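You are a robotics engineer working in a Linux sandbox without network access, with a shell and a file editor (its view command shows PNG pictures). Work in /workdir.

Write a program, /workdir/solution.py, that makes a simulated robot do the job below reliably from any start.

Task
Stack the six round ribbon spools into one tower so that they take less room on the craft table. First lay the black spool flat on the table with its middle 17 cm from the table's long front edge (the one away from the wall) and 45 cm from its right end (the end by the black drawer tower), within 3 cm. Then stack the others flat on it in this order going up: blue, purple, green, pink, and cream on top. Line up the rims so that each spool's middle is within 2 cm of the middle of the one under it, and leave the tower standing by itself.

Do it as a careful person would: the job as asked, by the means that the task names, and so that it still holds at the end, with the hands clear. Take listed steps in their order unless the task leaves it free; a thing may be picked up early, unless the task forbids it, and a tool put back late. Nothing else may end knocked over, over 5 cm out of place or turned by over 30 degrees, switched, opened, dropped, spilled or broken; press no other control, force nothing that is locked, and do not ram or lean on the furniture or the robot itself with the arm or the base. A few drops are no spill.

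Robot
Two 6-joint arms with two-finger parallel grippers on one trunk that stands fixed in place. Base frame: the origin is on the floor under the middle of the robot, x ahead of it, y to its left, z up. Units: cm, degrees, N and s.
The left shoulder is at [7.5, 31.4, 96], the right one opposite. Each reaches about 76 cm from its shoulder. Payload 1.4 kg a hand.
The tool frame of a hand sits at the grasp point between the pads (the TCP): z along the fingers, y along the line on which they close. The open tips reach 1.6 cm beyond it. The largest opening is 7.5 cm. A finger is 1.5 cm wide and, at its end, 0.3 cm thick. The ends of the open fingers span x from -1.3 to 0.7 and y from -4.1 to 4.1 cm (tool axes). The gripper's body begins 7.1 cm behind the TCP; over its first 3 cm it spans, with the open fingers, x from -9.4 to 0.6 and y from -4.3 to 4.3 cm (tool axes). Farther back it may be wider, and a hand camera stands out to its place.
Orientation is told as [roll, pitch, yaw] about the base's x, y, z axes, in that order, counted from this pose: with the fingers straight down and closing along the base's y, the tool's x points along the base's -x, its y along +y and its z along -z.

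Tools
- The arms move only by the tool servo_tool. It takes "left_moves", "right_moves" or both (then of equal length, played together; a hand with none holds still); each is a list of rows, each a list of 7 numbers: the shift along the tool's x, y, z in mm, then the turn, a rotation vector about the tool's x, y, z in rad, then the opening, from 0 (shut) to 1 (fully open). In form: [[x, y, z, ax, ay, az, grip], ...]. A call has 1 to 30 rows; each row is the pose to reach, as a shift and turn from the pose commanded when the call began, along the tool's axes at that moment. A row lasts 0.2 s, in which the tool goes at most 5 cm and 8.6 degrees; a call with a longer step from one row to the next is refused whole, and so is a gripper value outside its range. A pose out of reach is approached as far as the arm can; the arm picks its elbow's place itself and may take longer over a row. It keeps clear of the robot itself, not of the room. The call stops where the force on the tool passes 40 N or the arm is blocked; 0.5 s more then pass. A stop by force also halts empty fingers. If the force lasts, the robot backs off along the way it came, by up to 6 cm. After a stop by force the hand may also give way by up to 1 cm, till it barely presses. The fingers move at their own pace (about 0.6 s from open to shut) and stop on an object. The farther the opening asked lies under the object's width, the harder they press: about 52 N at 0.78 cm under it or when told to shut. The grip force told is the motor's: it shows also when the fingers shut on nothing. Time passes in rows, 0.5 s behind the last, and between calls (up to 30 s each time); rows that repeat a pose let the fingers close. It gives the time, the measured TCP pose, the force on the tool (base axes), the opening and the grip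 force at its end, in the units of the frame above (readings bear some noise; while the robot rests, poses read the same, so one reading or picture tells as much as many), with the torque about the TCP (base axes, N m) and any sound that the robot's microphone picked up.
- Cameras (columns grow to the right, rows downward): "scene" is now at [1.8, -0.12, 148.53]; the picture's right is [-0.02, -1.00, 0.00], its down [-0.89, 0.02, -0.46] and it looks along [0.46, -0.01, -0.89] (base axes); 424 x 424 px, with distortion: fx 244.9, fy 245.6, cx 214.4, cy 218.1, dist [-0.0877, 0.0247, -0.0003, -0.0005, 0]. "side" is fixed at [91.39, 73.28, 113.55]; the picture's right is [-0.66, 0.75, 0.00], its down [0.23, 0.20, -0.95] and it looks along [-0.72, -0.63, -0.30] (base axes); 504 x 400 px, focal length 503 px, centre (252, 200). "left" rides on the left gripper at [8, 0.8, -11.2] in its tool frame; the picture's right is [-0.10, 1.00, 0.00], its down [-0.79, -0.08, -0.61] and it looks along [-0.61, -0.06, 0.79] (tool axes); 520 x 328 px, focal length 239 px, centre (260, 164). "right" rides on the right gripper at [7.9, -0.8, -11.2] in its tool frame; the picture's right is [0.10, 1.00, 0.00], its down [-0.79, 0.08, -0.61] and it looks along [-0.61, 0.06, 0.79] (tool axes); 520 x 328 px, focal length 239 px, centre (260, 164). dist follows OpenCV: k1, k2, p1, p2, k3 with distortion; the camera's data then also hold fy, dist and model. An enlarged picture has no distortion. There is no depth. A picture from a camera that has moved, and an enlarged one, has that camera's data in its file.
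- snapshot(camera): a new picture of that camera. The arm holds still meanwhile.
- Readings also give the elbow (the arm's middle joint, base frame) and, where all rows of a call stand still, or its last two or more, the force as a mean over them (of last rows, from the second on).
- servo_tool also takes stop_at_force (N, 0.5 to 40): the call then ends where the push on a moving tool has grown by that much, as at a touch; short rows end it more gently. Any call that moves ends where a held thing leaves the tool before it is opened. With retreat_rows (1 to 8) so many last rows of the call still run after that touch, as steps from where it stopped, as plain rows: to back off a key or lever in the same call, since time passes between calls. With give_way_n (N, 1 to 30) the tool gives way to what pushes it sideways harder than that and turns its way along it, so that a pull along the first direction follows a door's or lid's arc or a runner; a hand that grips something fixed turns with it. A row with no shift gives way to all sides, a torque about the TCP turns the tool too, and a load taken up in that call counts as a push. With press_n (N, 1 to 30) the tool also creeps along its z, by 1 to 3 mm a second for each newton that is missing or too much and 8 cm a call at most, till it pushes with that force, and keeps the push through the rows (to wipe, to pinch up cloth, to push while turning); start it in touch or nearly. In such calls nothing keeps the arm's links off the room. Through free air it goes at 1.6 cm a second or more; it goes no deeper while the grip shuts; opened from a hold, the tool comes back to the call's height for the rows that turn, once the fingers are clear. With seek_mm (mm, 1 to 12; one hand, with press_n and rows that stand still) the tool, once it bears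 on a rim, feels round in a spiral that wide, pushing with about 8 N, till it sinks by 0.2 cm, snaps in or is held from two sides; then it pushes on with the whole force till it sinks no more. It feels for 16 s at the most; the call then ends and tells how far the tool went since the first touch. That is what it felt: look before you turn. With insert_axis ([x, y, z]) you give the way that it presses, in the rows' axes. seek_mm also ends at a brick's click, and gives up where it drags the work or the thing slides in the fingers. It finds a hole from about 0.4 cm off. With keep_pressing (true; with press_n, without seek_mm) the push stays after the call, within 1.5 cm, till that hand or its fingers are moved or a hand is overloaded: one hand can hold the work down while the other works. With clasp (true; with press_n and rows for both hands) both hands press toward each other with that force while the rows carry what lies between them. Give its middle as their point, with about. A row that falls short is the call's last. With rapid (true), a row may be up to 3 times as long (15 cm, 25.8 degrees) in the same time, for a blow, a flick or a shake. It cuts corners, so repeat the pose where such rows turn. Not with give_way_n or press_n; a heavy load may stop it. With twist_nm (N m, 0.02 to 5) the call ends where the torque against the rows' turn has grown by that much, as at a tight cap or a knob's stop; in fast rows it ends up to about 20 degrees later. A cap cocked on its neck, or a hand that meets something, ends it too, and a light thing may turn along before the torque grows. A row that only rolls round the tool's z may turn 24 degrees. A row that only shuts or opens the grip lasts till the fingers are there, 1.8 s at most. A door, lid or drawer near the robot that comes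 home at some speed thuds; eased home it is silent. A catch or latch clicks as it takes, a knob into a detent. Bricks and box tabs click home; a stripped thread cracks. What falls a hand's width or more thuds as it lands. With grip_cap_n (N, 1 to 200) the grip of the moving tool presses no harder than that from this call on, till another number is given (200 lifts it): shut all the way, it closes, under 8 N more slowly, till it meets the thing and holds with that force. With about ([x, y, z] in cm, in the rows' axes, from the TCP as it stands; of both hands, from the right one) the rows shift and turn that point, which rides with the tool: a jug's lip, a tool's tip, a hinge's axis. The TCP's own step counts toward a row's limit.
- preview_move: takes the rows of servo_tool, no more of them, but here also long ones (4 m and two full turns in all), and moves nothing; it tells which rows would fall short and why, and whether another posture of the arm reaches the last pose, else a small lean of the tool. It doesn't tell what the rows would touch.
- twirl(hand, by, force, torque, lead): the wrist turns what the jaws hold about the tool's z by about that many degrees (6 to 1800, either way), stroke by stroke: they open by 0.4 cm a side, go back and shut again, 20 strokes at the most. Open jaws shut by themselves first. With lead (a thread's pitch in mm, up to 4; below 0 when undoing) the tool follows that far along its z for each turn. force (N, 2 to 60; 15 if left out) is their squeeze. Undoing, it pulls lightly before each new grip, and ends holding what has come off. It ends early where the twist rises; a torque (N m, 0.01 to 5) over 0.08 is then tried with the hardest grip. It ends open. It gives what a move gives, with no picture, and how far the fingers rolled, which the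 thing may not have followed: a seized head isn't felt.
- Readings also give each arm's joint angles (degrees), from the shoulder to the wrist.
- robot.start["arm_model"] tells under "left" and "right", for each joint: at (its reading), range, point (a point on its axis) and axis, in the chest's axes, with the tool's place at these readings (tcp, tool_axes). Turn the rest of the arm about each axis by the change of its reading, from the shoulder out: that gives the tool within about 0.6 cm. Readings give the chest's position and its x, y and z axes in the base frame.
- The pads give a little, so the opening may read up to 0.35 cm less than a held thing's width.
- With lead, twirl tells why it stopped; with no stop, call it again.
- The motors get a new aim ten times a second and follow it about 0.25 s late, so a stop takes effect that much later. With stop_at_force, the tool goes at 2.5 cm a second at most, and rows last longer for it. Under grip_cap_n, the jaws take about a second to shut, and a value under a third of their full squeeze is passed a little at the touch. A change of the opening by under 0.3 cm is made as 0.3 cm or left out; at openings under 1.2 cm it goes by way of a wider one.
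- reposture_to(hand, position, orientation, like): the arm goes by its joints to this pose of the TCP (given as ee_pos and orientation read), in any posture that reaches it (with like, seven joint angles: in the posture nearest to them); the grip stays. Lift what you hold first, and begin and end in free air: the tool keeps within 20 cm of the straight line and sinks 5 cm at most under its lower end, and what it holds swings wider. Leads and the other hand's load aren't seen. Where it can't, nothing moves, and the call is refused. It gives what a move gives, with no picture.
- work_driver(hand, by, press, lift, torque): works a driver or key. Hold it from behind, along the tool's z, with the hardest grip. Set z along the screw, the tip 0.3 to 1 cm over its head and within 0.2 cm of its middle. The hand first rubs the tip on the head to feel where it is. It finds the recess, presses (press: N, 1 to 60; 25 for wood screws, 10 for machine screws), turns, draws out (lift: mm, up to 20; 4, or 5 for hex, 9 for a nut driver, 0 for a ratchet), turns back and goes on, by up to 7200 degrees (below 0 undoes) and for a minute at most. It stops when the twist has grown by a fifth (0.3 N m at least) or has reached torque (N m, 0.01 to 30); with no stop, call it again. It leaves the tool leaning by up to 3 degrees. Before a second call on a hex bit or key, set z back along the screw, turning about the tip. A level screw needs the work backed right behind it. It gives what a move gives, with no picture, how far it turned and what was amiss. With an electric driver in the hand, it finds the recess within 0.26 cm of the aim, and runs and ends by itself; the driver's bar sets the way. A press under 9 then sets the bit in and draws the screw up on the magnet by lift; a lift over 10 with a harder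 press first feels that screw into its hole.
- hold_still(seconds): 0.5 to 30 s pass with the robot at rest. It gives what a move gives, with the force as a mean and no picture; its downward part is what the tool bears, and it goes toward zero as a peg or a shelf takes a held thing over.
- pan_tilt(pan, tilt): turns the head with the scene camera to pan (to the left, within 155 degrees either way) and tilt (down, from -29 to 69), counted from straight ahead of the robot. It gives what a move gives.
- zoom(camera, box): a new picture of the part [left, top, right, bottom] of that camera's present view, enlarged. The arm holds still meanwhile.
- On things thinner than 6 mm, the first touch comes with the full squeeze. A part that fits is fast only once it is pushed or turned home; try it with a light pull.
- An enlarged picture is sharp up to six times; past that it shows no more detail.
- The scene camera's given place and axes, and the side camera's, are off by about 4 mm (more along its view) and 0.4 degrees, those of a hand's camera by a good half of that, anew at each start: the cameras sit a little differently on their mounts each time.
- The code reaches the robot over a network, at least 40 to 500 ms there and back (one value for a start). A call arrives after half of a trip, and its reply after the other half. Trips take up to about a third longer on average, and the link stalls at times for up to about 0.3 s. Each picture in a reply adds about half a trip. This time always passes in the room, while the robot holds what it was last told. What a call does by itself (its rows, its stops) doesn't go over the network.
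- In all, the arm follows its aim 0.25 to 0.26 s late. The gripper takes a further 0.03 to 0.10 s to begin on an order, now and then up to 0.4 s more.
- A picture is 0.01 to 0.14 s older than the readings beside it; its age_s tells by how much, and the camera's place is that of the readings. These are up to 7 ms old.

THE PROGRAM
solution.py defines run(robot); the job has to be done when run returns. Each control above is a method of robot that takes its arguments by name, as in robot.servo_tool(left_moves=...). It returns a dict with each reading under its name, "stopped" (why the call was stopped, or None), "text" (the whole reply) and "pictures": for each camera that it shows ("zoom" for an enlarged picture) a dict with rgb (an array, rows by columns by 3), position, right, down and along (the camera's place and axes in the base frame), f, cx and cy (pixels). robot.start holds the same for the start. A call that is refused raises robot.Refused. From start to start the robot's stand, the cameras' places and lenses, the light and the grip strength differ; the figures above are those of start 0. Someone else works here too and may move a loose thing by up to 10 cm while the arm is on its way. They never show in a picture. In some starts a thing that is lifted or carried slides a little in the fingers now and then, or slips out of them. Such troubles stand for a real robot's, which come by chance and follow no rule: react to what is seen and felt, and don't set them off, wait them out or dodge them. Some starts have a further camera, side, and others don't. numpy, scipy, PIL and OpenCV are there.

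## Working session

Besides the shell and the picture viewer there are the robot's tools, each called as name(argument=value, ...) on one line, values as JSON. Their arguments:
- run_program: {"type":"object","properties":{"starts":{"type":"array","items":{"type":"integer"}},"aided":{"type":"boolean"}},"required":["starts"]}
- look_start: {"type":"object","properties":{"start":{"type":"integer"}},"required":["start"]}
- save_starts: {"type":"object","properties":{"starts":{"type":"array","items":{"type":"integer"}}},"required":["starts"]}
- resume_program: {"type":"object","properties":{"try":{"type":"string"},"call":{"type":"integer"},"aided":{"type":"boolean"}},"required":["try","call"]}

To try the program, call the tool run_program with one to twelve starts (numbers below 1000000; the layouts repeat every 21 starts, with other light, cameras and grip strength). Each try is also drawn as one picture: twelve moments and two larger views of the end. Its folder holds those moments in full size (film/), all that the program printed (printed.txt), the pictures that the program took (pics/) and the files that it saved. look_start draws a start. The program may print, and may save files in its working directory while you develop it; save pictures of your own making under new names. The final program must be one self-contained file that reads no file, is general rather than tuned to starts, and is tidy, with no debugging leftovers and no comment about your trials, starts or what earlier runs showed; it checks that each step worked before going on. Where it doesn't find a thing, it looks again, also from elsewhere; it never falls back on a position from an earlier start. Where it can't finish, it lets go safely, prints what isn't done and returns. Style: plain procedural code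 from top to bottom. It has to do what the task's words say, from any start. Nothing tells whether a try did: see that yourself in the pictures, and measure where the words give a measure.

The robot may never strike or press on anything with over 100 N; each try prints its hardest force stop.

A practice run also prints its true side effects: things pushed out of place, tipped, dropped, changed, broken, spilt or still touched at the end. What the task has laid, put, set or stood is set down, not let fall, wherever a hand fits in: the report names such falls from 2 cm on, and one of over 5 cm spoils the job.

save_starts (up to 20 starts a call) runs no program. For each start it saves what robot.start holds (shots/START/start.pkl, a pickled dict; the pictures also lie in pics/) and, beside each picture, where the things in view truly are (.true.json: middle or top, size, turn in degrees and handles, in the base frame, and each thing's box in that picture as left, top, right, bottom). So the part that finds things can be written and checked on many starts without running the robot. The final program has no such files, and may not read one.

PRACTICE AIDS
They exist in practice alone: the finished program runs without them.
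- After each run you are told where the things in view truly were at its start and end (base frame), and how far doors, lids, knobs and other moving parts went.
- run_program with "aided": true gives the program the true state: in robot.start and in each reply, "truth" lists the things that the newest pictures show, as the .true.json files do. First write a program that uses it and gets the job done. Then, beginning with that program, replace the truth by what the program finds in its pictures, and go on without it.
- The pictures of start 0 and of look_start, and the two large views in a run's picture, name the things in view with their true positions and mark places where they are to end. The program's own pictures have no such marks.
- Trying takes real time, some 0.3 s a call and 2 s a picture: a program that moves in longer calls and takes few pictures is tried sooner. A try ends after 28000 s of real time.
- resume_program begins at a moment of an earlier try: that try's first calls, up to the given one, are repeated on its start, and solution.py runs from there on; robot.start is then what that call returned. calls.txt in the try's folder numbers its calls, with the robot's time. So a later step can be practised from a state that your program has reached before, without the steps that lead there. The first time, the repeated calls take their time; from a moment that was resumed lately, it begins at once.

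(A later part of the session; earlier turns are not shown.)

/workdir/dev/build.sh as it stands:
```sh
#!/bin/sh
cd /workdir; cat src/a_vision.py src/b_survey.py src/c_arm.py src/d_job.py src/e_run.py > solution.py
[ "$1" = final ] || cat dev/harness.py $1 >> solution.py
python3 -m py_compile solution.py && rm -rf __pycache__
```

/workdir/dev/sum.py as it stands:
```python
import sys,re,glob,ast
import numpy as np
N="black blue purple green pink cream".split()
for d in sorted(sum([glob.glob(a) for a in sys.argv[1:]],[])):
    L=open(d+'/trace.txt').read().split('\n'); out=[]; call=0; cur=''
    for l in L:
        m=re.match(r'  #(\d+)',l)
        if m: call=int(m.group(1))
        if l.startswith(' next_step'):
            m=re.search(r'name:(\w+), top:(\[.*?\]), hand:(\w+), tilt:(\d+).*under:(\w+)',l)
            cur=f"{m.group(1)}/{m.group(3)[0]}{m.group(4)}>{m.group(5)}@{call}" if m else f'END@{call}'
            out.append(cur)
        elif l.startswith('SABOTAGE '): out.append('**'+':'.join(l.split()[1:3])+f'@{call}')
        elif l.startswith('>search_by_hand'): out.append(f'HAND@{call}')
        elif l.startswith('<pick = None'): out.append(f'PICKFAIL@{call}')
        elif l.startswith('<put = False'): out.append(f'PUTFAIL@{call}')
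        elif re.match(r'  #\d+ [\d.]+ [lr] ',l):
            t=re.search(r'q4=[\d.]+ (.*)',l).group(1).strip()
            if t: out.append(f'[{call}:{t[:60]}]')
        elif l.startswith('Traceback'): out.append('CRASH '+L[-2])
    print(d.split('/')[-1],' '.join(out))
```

run_program(starts=[47,38,39,52,53,54], aided=true)

```text
start 47: the program ran to its end; ended at 363 s after 280 calls; force stops 0; side effects: none; picture: runs/015_start47/film.png
truly, at the start (base frame, cm): ribbon spool middle [52.0, 19.0, 75.9], turned -90.0 degrees; craft table front strip top [46.5, 50.0, 75.0], turned -90.0 degrees; ribbon spool middle [52.0, -5.0, 75.9], turned -90.0 degrees; ribbon spool middle [39.0, 7.0, 75.9], turned -90.0 degrees; ribbon spool middle [43.0, -17.0, 75.9], turned -90.0 degrees; ribbon spool middle [41.0, -5.0, 75.9], turned -90.0 degrees; ribbon spool middle [41.0, 19.0, 75.9], turned -90.0 degrees
truly, at the end (base frame, cm): ribbon spool middle [50.6, 6.9, 75.9], turned -104.0 degrees; craft table front strip top [46.5, 50.0, 75.0], turned -90.0 degrees; ribbon spool middle [50.6, 7.0, 77.7], turned -79.0 degrees; ribbon spool middle [50.6, 7.0, 79.5], turned -82.0 degrees; ribbon spool middle [50.6, 7.1, 81.3], turned -68.0 degrees; ribbon spool middle [50.7, 7.3, 83.1], turned -72.0 degrees; ribbon spool middle [50.7, 7.5, 84.9], turned -90.0 degrees
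The tower stands.

start 38: the program ran to its end; ended at 387 s after 271 calls; force stops 0; side effects: none; picture: runs/015_start38/film.png
truly, at the start (base frame, cm): ribbon spool middle [52.0, 19.0, 75.9], turned -90.0 degrees; craft table front strip top [46.5, 50.0, 75.0], turned -90.0 degrees; ribbon spool middle [52.0, -5.0, 75.9], turned -90.0 degrees; ribbon spool middle [39.0, 7.0, 75.9], turned -90.0 degrees; ribbon spool middle [43.0, -17.0, 75.9], turned -90.0 degrees; ribbon spool middle [41.0, -5.0, 75.9], turned -90.0 degrees; ribbon spool middle [41.0, 19.0, 75.9], turned -90.0 degrees; bone folder middle [64.5, -8.3, 75.2], turned 82.0 degrees; pencil middle [62.5, -27.0, 75.4], turned -87.0 degrees; paper glue bottle middle [68.0, 5.0, 80.6], turned 80.0 degrees; rose picture panel middle [70.1, 60.0, 75.3], turned -165.0 degrees
truly, at the end (base frame, cm): ribbon spool middle [49.7, 7.4, 75.9], turned -105.0 degrees; craft table front strip top [46.5, 50.0, 75.0], turned -90.0 degrees; ribbon spool middle [49.8, 7.5, 77.7], turned -80.0 degrees; ribbon spool middle [49.5, 7.7, 79.5], turned -79.0 degrees; ribbon spool middle [49.6, 7.6, 81.3], turned -70.0 degrees; ribbon spool middle [49.4, 7.5, 83.1], turned -73.0 degrees; ribbon spool middle [49.4, 7.5, 84.9], turned -99.0 degrees
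truly, parts that move: glue gun trigger slides from 0 (shut) to 12 (open) mm: -0 at the start, -0 to -0 on the way, -0 at the end
The tower stands.

start 39: the program ran to its end; ended at 317 s after 203 calls; force stops 0; side effects: none; picture: runs/015_start39/film.png
truly, at the start (base frame, cm): ribbon spool middle [52.0, 19.0, 75.9], turned -90.0 degrees; craft table front strip top [46.5, 50.0, 75.0], turned -90.0 degrees; ribbon spool middle [52.0, -5.0, 75.9], turned -90.0 degrees; ribbon spool middle [39.0, 7.0, 75.9], turned -90.0 degrees; ribbon spool middle [43.0, -17.0, 75.9], turned -90.0 degrees; ribbon spool middle [41.0, -5.0, 75.9], turned -90.0 degrees; ribbon spool middle [41.0, 19.0, 75.9], turned -90.0 degrees; bone folder middle [64.5, -8.3, 75.2], turned 82.0 degrees; pencil middle [62.5, -27.0, 75.4], turned -87.0 degrees; paper glue bottle middle [68.0, 5.0, 80.6], turned 80.0 degrees
truly, at the end (base frame, cm): ribbon spool middle [49.3, 6.9, 75.9], turned -106.0 degrees; craft table front strip top [46.5, 50.0, 75.0], turned -90.0 degrees; ribbon spool middle [49.4, 7.0, 77.7], turned -81.0 degrees; ribbon spool middle [49.4, 7.0, 79.5], turned -83.0 degrees; ribbon spool middle [49.3, 7.0, 81.3], turned -64.0 degrees; ribbon spool middle [49.2, 7.2, 83.1], turned -74.0 degrees; ribbon spool middle [49.2, 7.4, 84.9], turned -98.0 degrees
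The tower stands.

start 52: the program ran to its end; ended at 509 s after 361 calls; force stops 0; side effects: none; picture: runs/015_start52/film.png
truly, at the start (base frame, cm): ribbon spool middle [47.0, 19.0, 75.9], turned -90.0 degrees; ribbon spool middle [47.0, -5.0, 75.9], turned -90.0 degrees; ribbon spool middle [34.0, 7.0, 75.9], turned -90.0 degrees; ribbon spool middle [38.0, -17.0, 75.9], turned -90.0 degrees; ribbon spool middle [36.0, -5.0, 75.9], turned -90.0 degrees; ribbon spool middle [36.0, 19.0, 75.9], turned -90.0 degrees; paper glue bottle middle [63.0, 5.0, 80.6], turned 80.0 degrees; bone folder middle [59.5, -8.3, 75.2], turned 82.0 degrees; tacky glue bottle middle [72.0, 7.0, 81.5], turned 85.0 degrees; pencil middle [57.5, -27.0, 75.4], turned -87.0 degrees; eraser middle [70.0, -8.5, 75.6], turned -70.0 degrees
truly, at the end (base frame, cm): ribbon spool middle [45.0, 7.6, 75.9], turned -102.0 degrees; craft table front strip top [41.5, 50.0, 75.0], turned -90.0 degrees; ribbon spool middle [44.8, 7.9, 77.7], turned -77.0 degrees; ribbon spool middle [44.7, 8.2, 79.5], turned -81.0 degrees; ribbon spool middle [44.5, 8.4, 81.3], turned -83.0 degrees; ribbon spool middle [44.3, 8.5, 83.1], turned -70.0 degrees; ribbon spool middle [44.2, 8.5, 84.9], turned -109.0 degrees; pencil middle [57.5, -27.0, 75.4], turned -87.0 degrees
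truly, parts that move: glue gun switch slides from 0 (shut) to 7 (open) mm: 0 at the start, 0 to 0 on the way, 0 at the end
The tower stands.

start 53: the program ran to its end; ended at 327 s after 244 calls; force stops 0; side effects: none; picture: runs/015_start53/film.png
truly, at the start (base frame, cm): ribbon spool middle [52.0, 19.0, 75.9], turned -90.0 degrees; craft table front strip top [46.5, 50.0, 75.0], turned -90.0 degrees; ribbon spool middle [52.0, -5.0, 75.9], turned -90.0 degrees; ribbon spool middle [39.0, 7.0, 75.9], turned -90.0 degrees; ribbon spool middle [43.0, -17.0, 75.9], turned -90.0 degrees; ribbon spool middle [41.0, -5.0, 75.9], turned -90.0 degrees; ribbon spool middle [41.0, 19.0, 75.9], turned -90.0 degrees; bone folder middle [64.5, -8.3, 75.2], turned 82.0 degrees; pencil middle [62.5, -27.0, 75.4], turned -87.0 degrees; paper glue bottle middle [68.0, 5.0, 80.6], turned 80.0 degrees; rose picture panel middle [70.1, 60.0, 75.3], turned -165.0 degrees
truly, at the end (base frame, cm): ribbon spool middle [49.5, 7.4, 75.9], turned -103.0 degrees; craft table front strip top [46.5, 50.0, 75.0], turned -90.0 degrees; ribbon spool middle [49.6, 7.7, 77.7], turned -79.0 degrees; ribbon spool middle [49.5, 7.9, 79.5], turned -82.0 degrees; ribbon spool middle [49.5, 8.2, 81.3], turned -68.0 degrees; ribbon spool middle [49.5, 8.4, 83.1], turned -57.0 degrees; ribbon spool middle [49.7, 8.6, 84.9], turned -124.0 degrees
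truly, parts that move: glue gun trigger slides from 0 (shut) to 12 (open) mm: -0 at the start, -0 to -0 on the way, -0 at the end
The tower stands.

start 54: the program ran to its end; ended at 305 s after 243 calls; force stops 0; side effects: none; picture: runs/015_start54/film.png
truly, at the start (base frame, cm): ribbon spool middle [52.0, 24.0, 75.9], turned -90.0 degrees; craft table front strip top [46.5, 55.0, 75.0], turned -90.0 degrees; ribbon spool middle [52.0, 0.0, 75.9], turned -90.0 degrees; ribbon spool middle [39.0, 12.0, 75.9], turned -90.0 degrees; ribbon spool middle [43.0, -12.0, 75.9], turned -90.0 degrees; ribbon spool middle [41.0, 0.0, 75.9], turned -90.0 degrees; ribbon spool middle [41.0, 24.0, 75.9], turned -90.0 degrees; paper glue bottle middle [68.0, 10.0, 80.6], turned 80.0 degrees; bone folder middle [64.5, -3.3, 75.2], turned 82.0 degrees; tacky glue bottle middle [77.0, 12.0, 81.5], turned 85.0 degrees; ivory paper rosebud middle [75.6, 37.4, 75.7], turned -12.0 degrees
truly, at the end (base frame, cm): ribbon spool middle [50.6, 11.6, 75.9], turned -105.0 degrees; craft table front strip top [46.5, 55.0, 75.0], turned -90.0 degrees; ribbon spool middle [50.6, 11.7, 77.7], turned -79.0 degrees; ribbon spool middle [50.9, 11.8, 79.5], turned -69.0 degrees; ribbon spool middle [50.8, 11.9, 81.3], turned -63.0 degrees; ribbon spool middle [50.7, 11.9, 83.1], turned -73.0 degrees; ribbon spool middle [50.6, 11.8, 84.9], turned -91.0 degrees
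truly, parts that move: glue gun switch slides from 0 (shut) to 7 (open) mm: 0 at the start, 0 to 0 on the way, 0 at the end
The tower stands.
```

```bash
cd /workdir; python3 dev/sum.py 'runs/015*' | cut -c1-800; dev/build.sh
```

```text
015_start38 **near_goal:purple@12 purple/l24>None@31 black/l24>None@55 blue/l28>black@80 purple/l24>blue@107 green/r32>purple@131 **near_goal:cream@155 cream/r28>None@175 pink/l24>green@200 **near_goal:cream@226 cream/l24>pink@245
015_start39 black/l24>None@12 blue/l28>black@36 purple/l24>blue@62 **lean:green@86 green/l24>purple@108 **touch:cream@131 pink/l24>green@150 cream/l28>pink@176
015_start47 black/l24>None@12 blue/r32>black@39 purple/l24>blue@63 green/r32>purple@85 pink/l24>green@110 **offtower:cream@135 cream/l24>None@155 **offtower:cream@181 cream/l24>None@201 **near_goal:cream@230 cream/l24>pink@251
015_start52 black/l24>None@12 blue/l24>black@36 **near_goal:cream@64 cream/l24>None@83 **near_goal:cream@108 cream/r32>None@127 **near_goal:green@153 green/l16>None@175 PICKFAIL@183 green/l16>None@187 PICKFAIL@193 green/l20>None@197 PICKFAIL@201 green/l16>None@205 PICKFAIL@216 green/l20>None@220 PICKFAIL@227 green/r36>None@231 purple/l24>blue@259 green/l28>purple@283 pink/l24>green@308 cream/l24>pink@334
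015_start53 black/l24>None@12 **near_goal:cream@36 cream/l28>None@56 blue/l28>black@80 purple/l24>blue@105 green/r32>purple@131 **touch:cream@153 pink/l24>green@173 **near_goal:cream@198 cream/r36>pink@219
015_start54 black/l24>None@12 **near_goal:pink@36 blue/l24>black@56 **touch:purple@88 purple/l40>blue@108 PICKFAIL@124 purple/r40>blue@128 **touch:cream@151 green/l24>purple@169 pink/l20>green@194 cream/l24>pink@218
```

run_program(starts=[55,56,57,58,59,60,61,62,63,64,65,66])

```text
start 55: the program ran to its end; ended at 223 s after 177 calls; force stops 0; side effects: none; picture: runs/016_start55/film.png
truly, at the start (base frame, cm): ribbon spool middle [47.0, 19.0, 75.9], turned -90.0 degrees; craft table front strip top [41.5, 50.0, 75.0], turned -90.0 degrees; ribbon spool middle [47.0, -5.0, 75.9], turned -90.0 degrees; ribbon spool middle [34.0, 7.0, 75.9], turned -90.0 degrees; ribbon spool middle [38.0, -17.0, 75.9], turned -90.0 degrees; ribbon spool middle [36.0, -5.0, 75.9], turned -90.0 degrees; ribbon spool middle [36.0, 19.0, 75.9], turned -90.0 degrees; paper glue bottle middle [63.0, 5.0, 80.6], turned 80.0 degrees; bone folder middle [59.5, -8.3, 75.2], turned 82.0 degrees; tacky glue bottle middle [72.0, 7.0, 81.5], turned 85.0 degrees; pencil middle [57.5, -27.0, 75.4], turned -87.0 degrees
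truly, at the end (base frame, cm): ribbon spool middle [44.3, 7.6, 75.9], turned -93.0 degrees; craft table front strip top [41.5, 50.0, 75.0], turned -90.0 degrees; ribbon spool middle [44.4, 7.5, 77.7], turned -80.0 degrees; ribbon spool middle [44.3, 7.8, 79.5], turned -81.0 degrees; ribbon spool middle [44.0, 8.1, 81.3], turned -64.0 degrees; ribbon spool middle [44.0, 8.1, 83.1], turned -71.0 degrees; ribbon spool middle [43.8, 8.0, 84.9], turned -100.0 degrees; pencil middle [57.5, -27.0, 75.4], turned -87.0 degrees
truly, parts that move: glue gun trigger slides from 0 (shut) to 12 (open) mm: -0 at the start, -0 to -0 on the way, -0 at the end
The tower stands.

start 56: the program ran to its end; ended at 298 s after 220 calls; force stops 0; side effects: none; picture: runs/016_start56/film.png
truly, at the start (base frame, cm): ribbon spool middle [52.0, 19.0, 75.9], turned -90.0 degrees; craft table front strip top [46.5, 50.0, 75.0], turned -90.0 degrees; ribbon spool middle [52.0, -5.0, 75.9], turned -90.0 degrees; ribbon spool middle [39.0, 7.0, 75.9], turned -90.0 degrees; ribbon spool middle [43.0, -17.0, 75.9], turned -90.0 degrees; ribbon spool middle [41.0, -5.0, 75.9], turned -90.0 degrees; ribbon spool middle [41.0, 19.0, 75.9], turned -90.0 degrees; paper glue bottle middle [68.0, 5.0, 80.6], turned 80.0 degrees; tacky glue bottle middle [77.0, 7.0, 81.5], turned 85.0 degrees; bone folder middle [64.5, -8.3, 75.2], turned 82.0 degrees
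truly, at the end (base frame, cm): ribbon spool middle [49.4, 7.5, 75.9], turned -103.0 degrees; craft table front strip top [46.5, 50.0, 75.0], turned -90.0 degrees; ribbon spool middle [49.3, 7.3, 77.7], turned -64.0 degrees; ribbon spool middle [49.3, 7.4, 79.5], turned -83.0 degrees; ribbon spool middle [49.4, 7.5, 81.3], turned -63.0 degrees; ribbon spool middle [49.5, 7.8, 83.1], turned -77.0 degrees; ribbon spool middle [49.4, 7.7, 84.9], turned -101.0 degrees
The tower stands.

start 57: the program ran to its end; ended at 220 s after 167 calls; force stops 0; side effects: none; picture: runs/016_start57/film.png
truly, at the start (base frame, cm): ribbon spool middle [47.0, 19.0, 75.9], turned -90.0 degrees; craft table front strip top [41.5, 50.0, 75.0], turned -90.0 degrees; ribbon spool middle [47.0, -5.0, 75.9], turned -90.0 degrees; ribbon spool middle [34.0, 7.0, 75.9], turned -90.0 degrees; ribbon spool middle [38.0, -17.0, 75.9], turned -90.0 degrees; ribbon spool middle [36.0, -5.0, 75.9], turned -90.0 degrees; ribbon spool middle [36.0, 19.0, 75.9], turned -90.0 degrees; bone folder middle [59.5, -8.3, 75.2], turned 82.0 degrees; pencil middle [57.5, -27.0, 75.4], turned -87.0 degrees; paper glue bottle middle [63.0, 5.0, 80.6], turned 80.0 degrees; eraser middle [70.0, -8.5, 75.6], turned -70.0 degrees; ivory paper rosebud middle [70.6, 32.4, 75.7], turned -12.0 degrees; small pale pink paper rose middle [71.6, 29.9, 75.9], turned 89.0 degrees; tacky glue bottle middle [72.0, 7.0, 81.5], turned 85.0 degrees; small pale pink paper rose middle [72.8, 32.8, 75.9], turned -120.0 degrees; pale pink paper rosebud middle [73.9, 30.8, 75.8], turned 155.0 degrees
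truly, at the end (base frame, cm): ribbon spool middle [44.5, 7.6, 75.9], turned -105.0 degrees; craft table front strip top [41.5, 50.0, 75.0], turned -90.0 degrees; ribbon spool middle [44.6, 7.6, 77.7], turned -80.0 degrees; ribbon spool middle [44.4, 7.8, 79.5], turned -75.0 degrees; ribbon spool middle [44.3, 8.0, 81.3], turned -63.0 degrees; ribbon spool middle [44.2, 8.1, 83.1], turned -70.0 degrees; ribbon spool middle [43.9, 8.0, 84.9], turned -100.0 degrees; pencil middle [57.5, -27.0, 75.4], turned -87.0 degrees
The tower stands.

start 58: the program ran to its end; ended at 244 s after 160 calls; force stops 0; side effects: none; picture: runs/016_start58/film.png
truly, at the start (base frame, cm): ribbon spool middle [52.0, 19.0, 75.9], turned -90.0 degrees; craft table front strip top [46.5, 50.0, 75.0], turned -90.0 degrees; ribbon spool middle [52.0, -5.0, 75.9], turned -90.0 degrees; ribbon spool middle [39.0, 7.0, 75.9], turned -90.0 degrees; ribbon spool middle [43.0, -17.0, 75.9], turned -90.0 degrees; ribbon spool middle [41.0, -5.0, 75.9], turned -90.0 degrees; ribbon spool middle [41.0, 19.0, 75.9], turned -90.0 degrees; bone folder middle [64.5, -8.3, 75.2], turned 82.0 degrees; paper glue bottle middle [68.0, 5.0, 80.6], turned 80.0 degrees; pencil middle [62.5, -27.0, 75.4], turned -87.0 degrees
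truly, at the end (base frame, cm): ribbon spool middle [49.6, 7.6, 75.9], turned -104.0 degrees; craft table front strip top [46.5, 50.0, 75.0], turned -90.0 degrees; ribbon spool middle [49.7, 7.7, 77.7], turned -80.0 degrees; ribbon spool middle [49.6, 7.9, 79.5], turned -82.0 degrees; ribbon spool middle [49.7, 8.1, 81.3], turned -68.0 degrees; ribbon spool middle [49.4, 8.4, 83.1], turned -72.0 degrees; ribbon spool middle [49.3, 8.4, 84.9], turned -99.0 degrees
truly, parts that move: glue gun switch slides from 0 (shut) to 7 (open) mm: 0 at the start, 0 to 0 on the way, 0 at the end
The tower stands.

start 59: the program ran to its end; ended at 232 s after 167 calls; force stops 0; side effects: none; picture: runs/016_start59/film.png
truly, at the start (base frame, cm): ribbon spool middle [52.0, 19.0, 75.9], turned -90.0 degrees; craft table front strip top [46.5, 50.0, 75.0], turned -90.0 degrees; ribbon spool middle [52.0, -5.0, 75.9], turned -90.0 degrees; ribbon spool middle [39.0, 7.0, 75.9], turned -90.0 degrees; ribbon spool middle [43.0, -17.0, 75.9], turned -90.0 degrees; ribbon spool middle [41.0, -5.0, 75.9], turned -90.0 degrees; ribbon spool middle [41.0, 19.0, 75.9], turned -90.0 degrees; bone folder middle [64.5, -8.3, 75.2], turned 82.0 degrees; pencil middle [62.5, -27.0, 75.4], turned -87.0 degrees; paper glue bottle middle [68.0, 5.0, 80.6], turned 80.0 degrees
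truly, at the end (base frame, cm): ribbon spool middle [49.8, 7.6, 75.9], turned -105.0 degrees; craft table front strip top [46.5, 50.0, 75.0], turned -90.0 degrees; ribbon spool middle [49.8, 7.9, 77.7], turned -80.0 degrees; ribbon spool middle [49.7, 8.1, 79.5], turned -82.0 degrees; ribbon spool middle [49.5, 8.4, 81.3], turned -65.0 degrees; ribbon spool middle [49.3, 8.4, 83.1], turned -72.0 degrees; ribbon spool middle [49.3, 8.4, 84.9], turned -100.0 degrees
truly, parts that move: glue gun switch slides from 0 (shut) to 7 (open) mm: 0 at the start, 0 to 0 on the way, 0 at the end
The tower stands.

start 60: the program ran to its end; ended at 220 s after 159 calls; force stops 0; side effects: none; picture: runs/016_start60/film.png
truly, at the start (base frame, cm): ribbon spool middle [52.0, 19.0, 75.9], turned -90.0 degrees; craft table front strip top [46.5, 50.0, 75.0], turned -90.0 degrees; ribbon spool middle [52.0, -5.0, 75.9], turned -90.0 degrees; ribbon spool middle [39.0, 7.0, 75.9], turned -90.0 degrees; ribbon spool middle [43.0, -17.0, 75.9], turned -90.0 degrees; ribbon spool middle [41.0, -5.0, 75.9], turned -90.0 degrees; ribbon spool middle [41.0, 19.0, 75.9], turned -90.0 degrees; bone folder middle [64.5, -8.3, 75.2], turned 82.0 degrees; pencil middle [62.5, -27.0, 75.4], turned -87.0 degrees; paper glue bottle middle [68.0, 5.0, 80.6], turned 80.0 degrees
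truly, at the end (base frame, cm): ribbon spool middle [49.3, 6.8, 75.9], turned -104.0 degrees; craft table front strip top [46.5, 50.0, 75.0], turned -90.0 degrees; ribbon spool middle [49.2, 7.1, 77.7], turned -78.0 degrees; ribbon spool middle [49.3, 7.4, 79.5], turned -83.0 degrees; ribbon spool middle [49.3, 7.5, 81.3], turned -69.0 degrees; ribbon spool middle [49.4, 7.6, 83.1], turned -72.0 degrees; ribbon spool middle [49.3, 7.4, 84.9], turned -100.0 degrees
The tower stands.

start 61: the program ran to its end; ended at 219 s after 167 calls; force stops 0; side effects: none; picture: runs/016_start61/film.png
truly, at the start (base frame, cm): ribbon spool middle [52.0, 19.0, 75.9], turned -90.0 degrees; craft table front strip top [46.5, 50.0, 75.0], turned -90.0 degrees; ribbon spool middle [52.0, -5.0, 75.9], turned -90.0 degrees; ribbon spool middle [39.0, 7.0, 75.9], turned -90.0 degrees; ribbon spool middle [43.0, -17.0, 75.9], turned -90.0 degrees; ribbon spool middle [41.0, -5.0, 75.9], turned -90.0 degrees; ribbon spool middle [41.0, 19.0, 75.9], turned -90.0 degrees; bone folder middle [64.5, -8.3, 75.2], turned 82.0 degrees; paper glue bottle middle [68.0, 5.0, 80.6], turned 80.0 degrees; pencil middle [62.5, -27.0, 75.4], turned -87.0 degrees
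truly, at the end (base frame, cm): ribbon spool middle [49.8, 7.3, 75.9], turned -107.0 degrees; craft table front strip top [46.5, 50.0, 75.0], turned -90.0 degrees; ribbon spool middle [49.9, 7.3, 77.7], turned -80.0 degrees; ribbon spool middle [49.9, 7.4, 79.5], turned -82.0 degrees; ribbon spool middle [49.6, 7.7, 81.3], turned -70.0 degrees; ribbon spool middle [49.5, 7.9, 83.1], turned -73.0 degrees; ribbon spool middle [49.3, 8.0, 84.9], turned -100.0 degrees
The tower stands.

start 62: the program ran to its end; ended at 280 s after 180 calls; force stops 0; side effects: none; picture: runs/016_start62/film.png
truly, at the start (base frame, cm): ribbon spool middle [52.0, 19.0, 75.9], turned -90.0 degrees; craft table front strip top [46.5, 50.0, 75.0], turned -90.0 degrees; ribbon spool middle [52.0, -5.0, 75.9], turned -90.0 degrees; ribbon spool middle [39.0, 7.0, 75.9], turned -90.0 degrees; ribbon spool middle [43.0, -17.0, 75.9], turned -90.0 degrees; ribbon spool middle [41.0, -5.0, 75.9], turned -90.0 degrees; ribbon spool middle [41.0, 19.0, 75.9], turned -90.0 degrees; bone folder middle [64.5, -8.3, 75.2], turned 82.0 degrees; pencil middle [62.5, -27.0, 75.4], turned -87.0 degrees; paper glue bottle middle [68.0, 5.0, 80.6], turned 80.0 degrees
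truly, at the end (base frame, cm): ribbon spool middle [49.6, 7.4, 75.9], turned -105.0 degrees; craft table front strip top [46.5, 50.0, 75.0], turned -90.0 degrees; ribbon spool middle [49.7, 7.5, 77.7], turned -81.0 degrees; ribbon spool middle [49.7, 7.7, 79.5], turned -83.0 degrees; ribbon spool middle [49.9, 8.0, 81.3], turned -69.0 degrees; ribbon spool middle [49.9, 8.1, 83.1], turned -75.0 degrees; ribbon spool middle [49.8, 8.2, 84.9], turned -99.0 degrees
truly, parts that move: glue gun switch slides from 0 (shut) to 7 (open) mm: 0 at the start, 0 to 0 on the way, 0 at the end
The tower stands.

start 63: the program ran to its end; ended at 240 s after 168 calls; force stops 0; side effects: none; picture: runs/016_start63/film.png
truly, at the start (base frame, cm): ribbon spool middle [52.0, 24.0, 75.9], turned -90.0 degrees; craft table front strip top [46.5, 55.0, 75.0], turned -90.0 degrees; ribbon spool middle [52.0, 0.0, 75.9], turned -90.0 degrees; ribbon spool middle [39.0, 12.0, 75.9], turned -90.0 degrees; ribbon spool middle [43.0, -12.0, 75.9], turned -90.0 degrees; ribbon spool middle [41.0, 0.0, 75.9], turned -90.0 degrees; ribbon spool middle [41.0, 24.0, 75.9], turned -90.0 degrees; bone folder middle [64.5, -3.3, 75.2], turned 82.0 degrees
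truly, at the end (base frame, cm): ribbon spool middle [51.0, 12.0, 75.9], turned -105.0 degrees; craft table front strip top [46.5, 55.0, 75.0], turned -90.0 degrees; ribbon spool middle [51.1, 12.2, 77.7], turned -71.0 degrees; ribbon spool middle [51.3, 12.4, 79.5], turned -82.0 degrees; ribbon spool middle [51.2, 12.5, 81.3], turned -63.0 degrees; ribbon spool middle [51.3, 12.7, 83.1], turned -71.0 degrees; ribbon spool middle [51.2, 12.6, 84.9], turned -102.0 degrees
The tower stands.

start 64: the program ran to its end; ended at 263 s after 162 calls; force stops 0; side effects: none; picture: runs/016_start64/film.png
truly, at the start (base frame, cm): ribbon spool middle [47.0, 19.0, 75.9], turned -90.0 degrees; craft table front strip top [41.5, 50.0, 75.0], turned -90.0 degrees; ribbon spool middle [47.0, -5.0, 75.9], turned -90.0 degrees; ribbon spool middle [34.0, 7.0, 75.9], turned -90.0 degrees; ribbon spool middle [38.0, -17.0, 75.9], turned -90.0 degrees; ribbon spool middle [36.0, -5.0, 75.9], turned -90.0 degrees; ribbon spool middle [36.0, 19.0, 75.9], turned -90.0 degrees; bone folder middle [59.5, -8.3, 75.2], turned 82.0 degrees; pencil middle [57.5, -27.0, 75.4], turned -87.0 degrees; paper glue bottle middle [63.0, 5.0, 80.6], turned 80.0 degrees; ivory paper rosebud middle [70.6, 32.4, 75.7], turned -12.0 degrees; small pale pink paper rose middle [71.6, 29.9, 75.9], turned 89.0 degrees; tacky glue bottle middle [72.0, 7.0, 81.5], turned 85.0 degrees; small pale pink paper rose middle [72.8, 32.8, 75.9], turned -120.0 degrees; eraser middle [70.0, -8.5, 75.6], turned -70.0 degrees
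truly, at the end (base frame, cm): ribbon spool middle [44.4, 7.3, 75.9], turned -107.0 degrees; craft table front strip top [41.5, 50.0, 75.0], turned -90.0 degrees; ribbon spool middle [44.5, 7.4, 77.7], turned -81.0 degrees; ribbon spool middle [44.4, 7.5, 79.5], turned -83.0 degrees; ribbon spool middle [44.6, 7.6, 81.3], turned -67.0 degrees; ribbon spool middle [44.4, 7.7, 83.1], turned -71.0 degrees; ribbon spool middle [44.3, 7.6, 84.9], turned -100.0 degrees; pencil middle [57.5, -27.0, 75.4], turned -87.0 degrees
truly, parts that move: glue gun trigger slides from 0 (shut) to 12 (open) mm: -0 at the start, -0 to -0 on the way, -0 at the end
The tower stands.

start 65: the program ran to its end; ended at 238 s after 157 calls; force stops 0; side effects: none; picture: runs/016_start65/film.png
truly, at the start (base frame, cm): ribbon spool middle [52.0, 19.0, 75.9], turned -90.0 degrees; craft table front strip top [46.5, 50.0, 75.0], turned -90.0 degrees; ribbon spool middle [52.0, -5.0, 75.9], turned -90.0 degrees; ribbon spool middle [39.0, 7.0, 75.9], turned -90.0 degrees; ribbon spool middle [43.0, -17.0, 75.9], turned -90.0 degrees; ribbon spool middle [41.0, -5.0, 75.9], turned -90.0 degrees; ribbon spool middle [41.0, 19.0, 75.9], turned -90.0 degrees; bone folder middle [64.5, -8.3, 75.2], turned 82.0 degrees; pencil middle [62.5, -27.0, 75.4], turned -87.0 degrees; paper glue bottle middle [68.0, 5.0, 80.6], turned 80.0 degrees; eraser middle [75.0, -8.5, 75.6], turned -70.0 degrees
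truly, at the end (base frame, cm): ribbon spool middle [49.6, 7.1, 75.9], turned -106.0 degrees; craft table front strip top [46.5, 50.0, 75.0], turned -90.0 degrees; ribbon spool middle [49.8, 7.4, 77.7], turned -81.0 degrees; ribbon spool middle [49.7, 7.5, 79.5], turned -83.0 degrees; ribbon spool middle [49.8, 7.7, 81.3], turned -68.0 degrees; ribbon spool middle [49.8, 7.8, 83.1], turned -72.0 degrees; ribbon spool middle [49.7, 7.7, 84.9], turned -92.0 degrees
The tower stands.

start 66: the program ran to its end; ended at 213 s after 164 calls; force stops 0; side effects: none; picture: runs/016_start66/film.png
truly, at the start (base frame, cm): ribbon spool middle [52.0, 24.0, 75.9], turned -90.0 degrees; craft table front strip top [46.5, 55.0, 75.0], turned -90.0 degrees; ribbon spool middle [52.0, 0.0, 75.9], turned -90.0 degrees; ribbon spool middle [39.0, 12.0, 75.9], turned -90.0 degrees; ribbon spool middle [43.0, -12.0, 75.9], turned -90.0 degrees; ribbon spool middle [41.0, 0.0, 75.9], turned -90.0 degrees; ribbon spool middle [41.0, 24.0, 75.9], turned -90.0 degrees; paper glue bottle middle [68.0, 10.0, 80.6], turned 80.0 degrees; bone folder middle [64.5, -3.3, 75.2], turned 82.0 degrees; pencil middle [62.5, -22.0, 75.4], turned -87.0 degrees
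truly, at the end (base frame, cm): ribbon spool middle [49.3, 12.3, 75.9], turned -106.0 degrees; craft table front strip top [46.5, 55.0, 75.0], turned -90.0 degrees; ribbon spool middle [49.4, 12.4, 77.7], turned -79.0 degrees; ribbon spool middle [49.5, 12.5, 79.5], turned -83.0 degrees; ribbon spool middle [49.5, 12.7, 81.3], turned -59.0 degrees; ribbon spool middle [49.5, 12.9, 83.1], turned -71.0 degrees; ribbon spool middle [49.4, 12.9, 84.9], turned -102.0 degrees
The tower stands.
```

```bash
cd /workdir && python3 dev/sum.py 'runs/016*' 2>&1 | cut -c1-220 | head -120
```

```text
016_start55 black/l24>None@12 PICKFAIL@17 black/r28>None@21 blue/l24>black@48 purple/l24>blue@74 green/l28>purple@97 pink/l24>green@125 cream/l24>pink@152
016_start56 black/l24>None@12 blue/l28>black@39 [52:stopped in row 8 (left hand): the held thing left the tool; ] PUTFAIL@52 blue/l32>None@59 blue/l24>black@90 purple/l24>blue@115 green/r32>purple@139 pink/l24>green@168 
016_start57 black/l24>None@12 blue/l24>black@35 purple/l24>blue@61 PICKFAIL@66 purple/l24>blue@70 green/l28>purple@94 pink/l24>green@118 cream/l24>pink@143
016_start58 black/l24>None@12 blue/l32>black@37 purple/l24>blue@62 green/r36>purple@88 pink/l24>green@112 cream/l24>pink@137
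016_start59 black/l24>None@12 blue/l32>black@37 purple/l24>blue@64 green/l36>purple@88 pink/l24>green@115 cream/l24>pink@141
016_start60 black/l24>None@12 blue/r28>black@38 purple/l24>blue@62 green/r32>purple@86 pink/l24>green@110 cream/l24>pink@136
016_start61 black/l24>None@12 blue/l28>black@39 purple/l24>blue@63 green/l32>purple@89 pink/l24>green@116 cream/l24>pink@142
016_start62 black/l24>None@12 blue/l32>black@38 purple/l24>blue@63 green/l36>purple@87 PUTFAIL@102 green/r36>purple@110 pink/l24>green@132 cream/l24>pink@157
016_start63 black/l24>None@12 blue/l24>black@37 PICKFAIL@42 blue/r40>black@46 purple/l24>blue@70 green/l28>purple@93 pink/l24>green@118 cream/l24>pink@143
016_start64 black/l24>None@12 blue/l24>black@37 purple/l24>blue@65 green/r24>purple@87 pink/l24>green@113 cream/l24>pink@139
016_start65 black/l24>None@12 blue/r32>black@36 purple/l24>blue@61 green/r32>purple@84 pink/l24>green@107 cream/l24>pink@134
016_start66 black/l24>None@12 blue/l24>black@38 purple/l24>blue@64 green/l24>purple@89 pink/l24>green@113 cream/l24>pink@136
```

```bash
cd /workdir && cat dev/build.sh && wc -l src/*.py && cat src/a_vision.py
```

```text
#!/bin/sh
cd /workdir; cat src/a_vision.py src/b_survey.py src/c_arm.py src/d_job.py src/e_run.py > solution.py
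[ "$1" = final ] || cat dev/harness.py $1 >> solution.py
python3 -m py_compile solution.py && rm -rf __pycache__
  254 src/a_vision.py
   63 src/b_survey.py
  198 src/c_arm.py
  197 src/d_job.py
  186 src/e_run.py
  898 total
"""Stack six ribbon spools into one tower on the craft table.

The head camera finds the table's corner and the spools and checks the tower after every step.
A spool is barely narrower than the open jaws, so the hand camera guides each grasp: the fingers
go down behind the spool's middle and slide forward around it. Lengths are in cm, in the base frame.
"""
import cv2
import numpy as np
from scipy.optimize import linear_sum_assignment
from scipy.spatial.transform import Rotation

ORDER = ["black", "blue", "purple", "green", "pink", "cream"]
FROM_FRONT, FROM_END = 17.0, 45.0
RADIUS, THICK = 3.6, 1.8
USUAL_TABLE = 75.0  # height at which the first search begins; the spools' size then tells the true one
WORK_AREA = np.array([47.0, 0.0])  # the middle of what both arms reach
EDGE_DROP = 1.6  # how far under the table top the line of its front edge shows
STAND_SHADE = 22.0  # the robot's own stand hides what is nearer than this from the head
UP = np.array([0.0, 0.0, 1.0])

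# A face's brightness, redness and blueness, in the measures of make_view.
FACES = {"black": (3.95, -0.02, 0.03), "blue": (5.05, -0.15, 0.1), "purple": (5.0, 0.24, 0.27),
         "green": (4.9, -0.19, -0.18), "pink": (5.1, 0.38, 0.09), "cream": (5.2, 0.04, -0.12)}
FACE_WEIGHTS = np.array([0.3, 1.0, 1.0])

# One finger's outline as the hand camera sees it, in the tool frame, y counted from the pad.
FINGER_EDGES = [np.array([[0.5, 0.36, 1.4], [0.5, 0.595, 0.16], [0.5, 0.825, -1.09], [0.5, 1.285, -2.21]]),
                np.array([[0.1, 0.0, 1.33], [-0.49, 0.0, 1.27], [-1.54, 0.0, 0.1], [-2.31, 0.0, -0.99]]),
                np.array([[0.5, 0.08, 1.58], [0.5, 0.26, 1.58]])]
FINGER_SHAPE = np.array([[0.5, 0.0, 1.65], [0.5, 0.35, 1.65], [0.5, 0.85, -1.1], [0.5, 2.5, -5.3],
                         [0.5, 2.5, -7.1], [-3.0, 2.5, -7.1], [-6.0, 0.0, -6.3], [-1.5, 0.0, 0.1], [-0.5, 0.0, 1.3]])
PALM_SHAPE = np.array([[0.5, -4.5, -6.4], [0.5, 4.5, -6.4], [-3.0, 4.5, -9.5], [-3.0, -4.5, -9.5]])


# ---------------------------------------------------------------- geometry and pictures

def norm(v):
    return np.linalg.norm(v, axis=-1)


def apart(a, b):
    """The level distance between places."""
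    return norm((a - b)[..., :2])


def unit(v):
    return v / norm(v)[..., None]


def turn(rotvec):
    return Rotation.from_rotvec(rotvec).as_matrix()


def swing(a, b):
    """The shortest rotation vector that takes the direction a to b."""
    axis = np.cross(a, b)
    return axis / max(norm(axis), 1e-9) * np.arctan2(norm(axis), a @ b)


def lean(normal):
    return np.degrees(norm(swing(normal, UP)))


def ring(normal, count):
    """Unit vectors all round a plane."""
    angles = np.arange(count) * 2 * np.pi / count
    return np.c_[np.cos(angles), np.sin(angles), np.zeros(count)] @ turn(swing(UP, normal)).T


def make_view(picture, cast=0.0):
    """A picture as log brightness, redness and blueness less the light's colour cast, with its camera."""
    rgb = cv2.GaussianBlur(picture["rgb"].astype(np.float32), (0, 0), 0.8) + 20
    log = np.log(rgb)
    colour = np.dstack([log.mean(2), 1.3 * (log[..., 0] - log[..., 1]), 1.3 * (log[..., 2] - log[..., 1])])
    return {"rgb": rgb, "colour": colour - np.float32(cast), "free": np.ones(rgb.shape[:2], np.float32), "f": picture["f"],
            "middle": np.array([picture["cx"], picture["cy"]]), "at": np.array(picture["position"], float),
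            "axes": np.array([picture["right"], picture["down"], picture["along"]], float)}


def project(view, points):
    local = (points - view["at"]) @ view["axes"].T
    return local[..., :2] / np.maximum(local[..., 2:], 0.5) * view["f"] + view["middle"]


def on_ray(view, place, height):
    """The point at this height that the camera sees in the same direction as place."""
    return view["at"] + (place - view["at"]) * (height - view["at"][2]) / (place[2] - view["at"][2])


def sample(image, pixels):
    """Image values at any array of pixel places; zero outside the picture."""
    flat = (pixels.reshape(-1, 2) - 0.5).astype(np.float32)
    grid = np.resize(flat, (len(flat) // 1024 + 1, 1024, 2))
    values = cv2.remap(image, grid, None, cv2.INTER_LINEAR, borderMode=cv2.BORDER_CONSTANT)
    return values.reshape(-1, *image.shape[2:])[:len(flat)].reshape(*pixels.shape[:-1], *image.shape[2:])


def across(pixels):
    """Unit normals of a line of pixels."""
    return unit(np.gradient(pixels, axis=0)[:, ::-1] * [1, -1] + 1e-9)


def find_edges(view, pixels, normals, reach):
    """For each outline point: the offset of the nearby edge along its normal, and a weight for it."""
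    steps = np.linspace(-reach - 1, reach + 1, int(4 * reach) + 5)
    places = pixels[:, None] + normals[:, None] * steps[:, None]
    values = sample(view["rgb"], places)
    change = (values[:, 4:] - values[:, :-4]) / (values.mean(1, keepdims=True) + 1)
    change = np.hypot(change.mean(2), 1.3 * norm(change[..., ::2] - change[..., 1:2]))
    best = (change * (1 - 0.5 * (steps[2:-2] / reach) ** 2)).argmax(1).clip(1, change.shape[1] - 2)
    before, peak, after = (change[np.arange(len(best)), best + k] for k in (-1, 0, 1))
    finer = np.clip(0.5 * (after - before) / np.maximum(2 * peak - before - after, 1e-6), -1, 1)
    offsets = steps[best + 2] + finer * (steps[1] - steps[0])
    visible = sample(view["free"], places).min(1) > 0.99
    return offsets, np.clip((peak - 0.03) / 0.08, 0, 1) * visible, visible


def fit_outline(view, outline, spread, reaches):
    """Fits the parameters of outline(q) -> (pixels, normals, used) to the picture's edges.

    The parameters are expected within spread of zero. Gives them, the share of the visible outline
    that lies on edges, and the share of the outline that is visible."""
    q = np.zeros(len(spread))
    for reach in reaches:
        pixels, normals, used = outline(q)
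        offsets, weights, visible = find_edges(view, pixels, normals, reach)
        slopes = np.array([((outline(q + step)[0] - pixels) * normals).sum(1) for step in np.diag(spread) * 0.01]).T * 100
        step = np.zeros(len(q))
        for scale in reach * np.array([1.0, 0.6, 0.4, 0.3, 0.25, 0.25]):
            trust = weights * used / (1 + ((offsets - slopes @ step) / scale) ** 2) ** 2 / (reach + 1) ** 2
            step = np.linalg.solve(slopes.T * trust @ slopes + np.eye(len(q)), slopes.T * trust @ offsets - q / spread)
        q = q + step * spread
    seen = visible & used
    on_edge = (weights * (abs(offsets - slopes @ step) < 0.6 * reach))[seen].sum()
    return q, on_edge / max(seen.sum(), 1), seen.sum() / max(used.sum(), 1)


# ---------------------------------------------------------------- finding spools

ANY_LEAN = [UP] + [turn(np.radians(angle) * axis) @ UP for angle in (20, 40) for axis in ring(UP, 10)]


def face_error(colour, names):
    return np.min([norm((colour - FACES[name]) * FACE_WEIGHTS) for name in names], axis=0)


def disc_scores(view, middles, normal, names):
    """How much the picture looks like the face of one of the named spools at each of these places."""
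    spokes = ring(normal, 20)
    pixels = project(view, middles[:, None, None] + np.array([1.6, 3.15, 4.05])[:, None, None] * spokes)
    core, inside, outside = np.moveaxis(sample(view["colour"], pixels), 1, 0)
    free = sample(view["free"], pixels) > 0.99
    face = (core * free[:, 0, :, None]).sum(1) / np.maximum(free[:, 0].sum(1), 1)[:, None]
    rim = np.minimum(norm(outside - inside) / 0.35, 1) - np.minimum(norm((inside - face[:, None]) * FACE_WEIGHTS) / 0.25, 1)
    seen = free[:, 1] & free[:, 2]
    return (rim * seen).sum(1) / np.maximum(seen.sum(1), 12) - 2 * np.maximum(face_error(face, names) - 0.2, 0)


def fit_spool(view, middle, normal, play=(1.0, 1.0, 1.0), tip=8.0):
    """Fits both flanges of a spool to the picture. Its place is the middle of its upper face."""
    plane = ring(normal, 4)[:2]

    def placed(q):
        return middle + q[:3], turn(q[3:] @ plane) @ normal

    def outline(q):
        top, axis = placed(q)
        spokes = RADIUS * ring(axis, 72)
        upper, lower = top + spokes, top - THICK * axis + spokes
        rays = lower - view["at"]
        through_top = lower - rays * (THICK / np.maximum(-rays @ axis, 1e-3))[:, None]
        shown = (norm(through_top - top) > RADIUS + 0.25) & (spokes @ (view["at"] - top) > 0)
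        upper, lower = project(view, upper), project(view, lower)
        return np.vstack([upper, lower]), np.vstack([across(upper), across(lower)]), np.r_[np.ones(72, bool), shown]

    pixels_per_cm = view["f"] / norm(middle - view["at"])
    reaches = [max(cm * pixels_per_cm, 1.5) for cm in (0.5, 0.4, 0.3, 0.2, 0.12, 0.07, 0.07)]
    q, quality, seen = fit_outline(view, outline, np.r_[play, np.radians([tip, tip])], reaches)
    top, axis = placed(q)
    pixels = project(view, top + np.array([0.9, 1.9, 2.9])[:, None, None] * ring(axis, 16))
    colours = sample(view["colour"], pixels)[sample(view["free"], pixels) > 0.99]
    if len(colours) < 8:
        return {"top": top, "normal": axis, "colour": np.zeros(3), "quality": 0.0}
    colour = np.median(colours, axis=0)
    even = np.mean(np.clip(2 - norm((colours - colour) * [0.15, 1, 1]) / 0.17, 0, 1))
    return {"top": top, "normal": axis, "colour": colour, "quality": quality * even * min(seen / 0.4, 1)}


def grid(middle, half, step):
    axes = [np.arange(-(h // s), h // s + 1) * s for h, s in zip(half, step)]
    return middle + np.stack(np.meshgrid(*axes), -1).reshape(-1, 3)


def guess_spools(view, names, places, normals, count, spacing):
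    """The likeliest places and normals for a face of one of the named spools."""
    guesses = []
    for normal in normals if len(places) else []:
        scores = disc_scores(view, places, normal, names)
        for _ in range(count):
            guesses.append((scores.max(), places[scores.argmax()], normal))
            scores = np.where(norm(places - places[scores.argmax()]) < spacing, -1, scores)
    return [guess[1:] for guess in sorted(guesses, key=lambda guess: -guess[0])[:count] if guess[0] > 0.1]


def find_spool(view, names, places, normals, tip=8.0, doubt=0.1):
    """One of the named spools at one of these places, or None.

    The first normal is the likeliest. Another spool's colour may match better by doubt at the most."""
    if len(places) == 0:
        return None
    guesses = [(places.mean(0), normals[0])] + guess_spools(view, names, places, normals[:1], 4, 0.9)
    # The ribbon shows on the near side in the face's colour and may pass for its rim.
    away = unit((places.mean(0) - view["at"]) * [1, 1, 0])
    guesses += [(place + 0.8 * away, normal) for place, normal in guesses]
    guesses += [guess for normal in normals[1:] for guess in guess_spools(view, names, places, [normal], 1, 0.9)]
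    fits = [fit_spool(view, *guess, tip=tip) for guess in guesses]
    fits = [fit for fit in fits if fit["quality"] > 0.6
            and face_error(fit["colour"], names) < min(face_error(fit["colour"], ORDER) + doubt, 0.4)]
    return max(fits, key=lambda fit: fit["quality"], default=None)


# ---------------------------------------------------------------- the fingers in the hand camera

def finger_outline(view, width):
    """Both fingers' outlines in a view whose camera is given in the tool frame."""
    lines = []
    for side in (1, -1):
        for edge in FINGER_EDGES:
            along = np.linspace(0, len(edge) - 1, 6 * len(edge) - 9)
            points = np.array([np.interp(along, np.arange(len(edge)), column) for column in edge.T]).T
            lines.append(project(view, (points + [0, width / 2, 0]) * [1, side, 1]))
    return np.vstack(lines), np.vstack([across(line) for line in lines]), np.ones(sum(map(len, lines)), bool)


def fit_mount(view, width):
    """How far the hand camera truly sits from its given place, from the outline of the open fingers."""
    pixels, normals, _ = finger_outline(view, width)
    cm_per_pixel = norm(view["at"]) / view["f"]
    shifts = grid(np.zeros(3), (1.0, 1.0, 0), (0.06, 0.06, 1))
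    moved = pixels + shifts[:, None, :2] / cm_per_pixel
    gap = normals * 0.1 / cm_per_pixel
    contrast = norm(sample(view["colour"], moved + gap) - sample(view["colour"], moved - gap))
    rough = -shifts[np.minimum(contrast, 0.4).mean(1).argmax()] @ view["axes"]
    q, quality, _ = fit_outline(view, lambda q: finger_outline({**view, "at": view["at"] + rough + q}, width),
                                np.full(3, 0.5), [max(cm / cm_per_pixel, 1.5) for cm in (0.25, 0.18, 0.12, 0.08, 0.08)])
    return rough + q, quality


def mask_fingers(view, width):
    """Marks what the gripper hides, in a view whose camera is given in the tool frame."""
    for shape in [(FINGER_SHAPE + [0, width / 2, 0]) * [1, side, 1] for side in (1, -1)] + [PALM_SHAPE]:
        corners = project(view, shape).round().astype(np.int32)
        cv2.fillPoly(view["free"], [corners], 0)
        cv2.polylines(view["free"], [corners], True, 0, int(view["f"] / 80))
```

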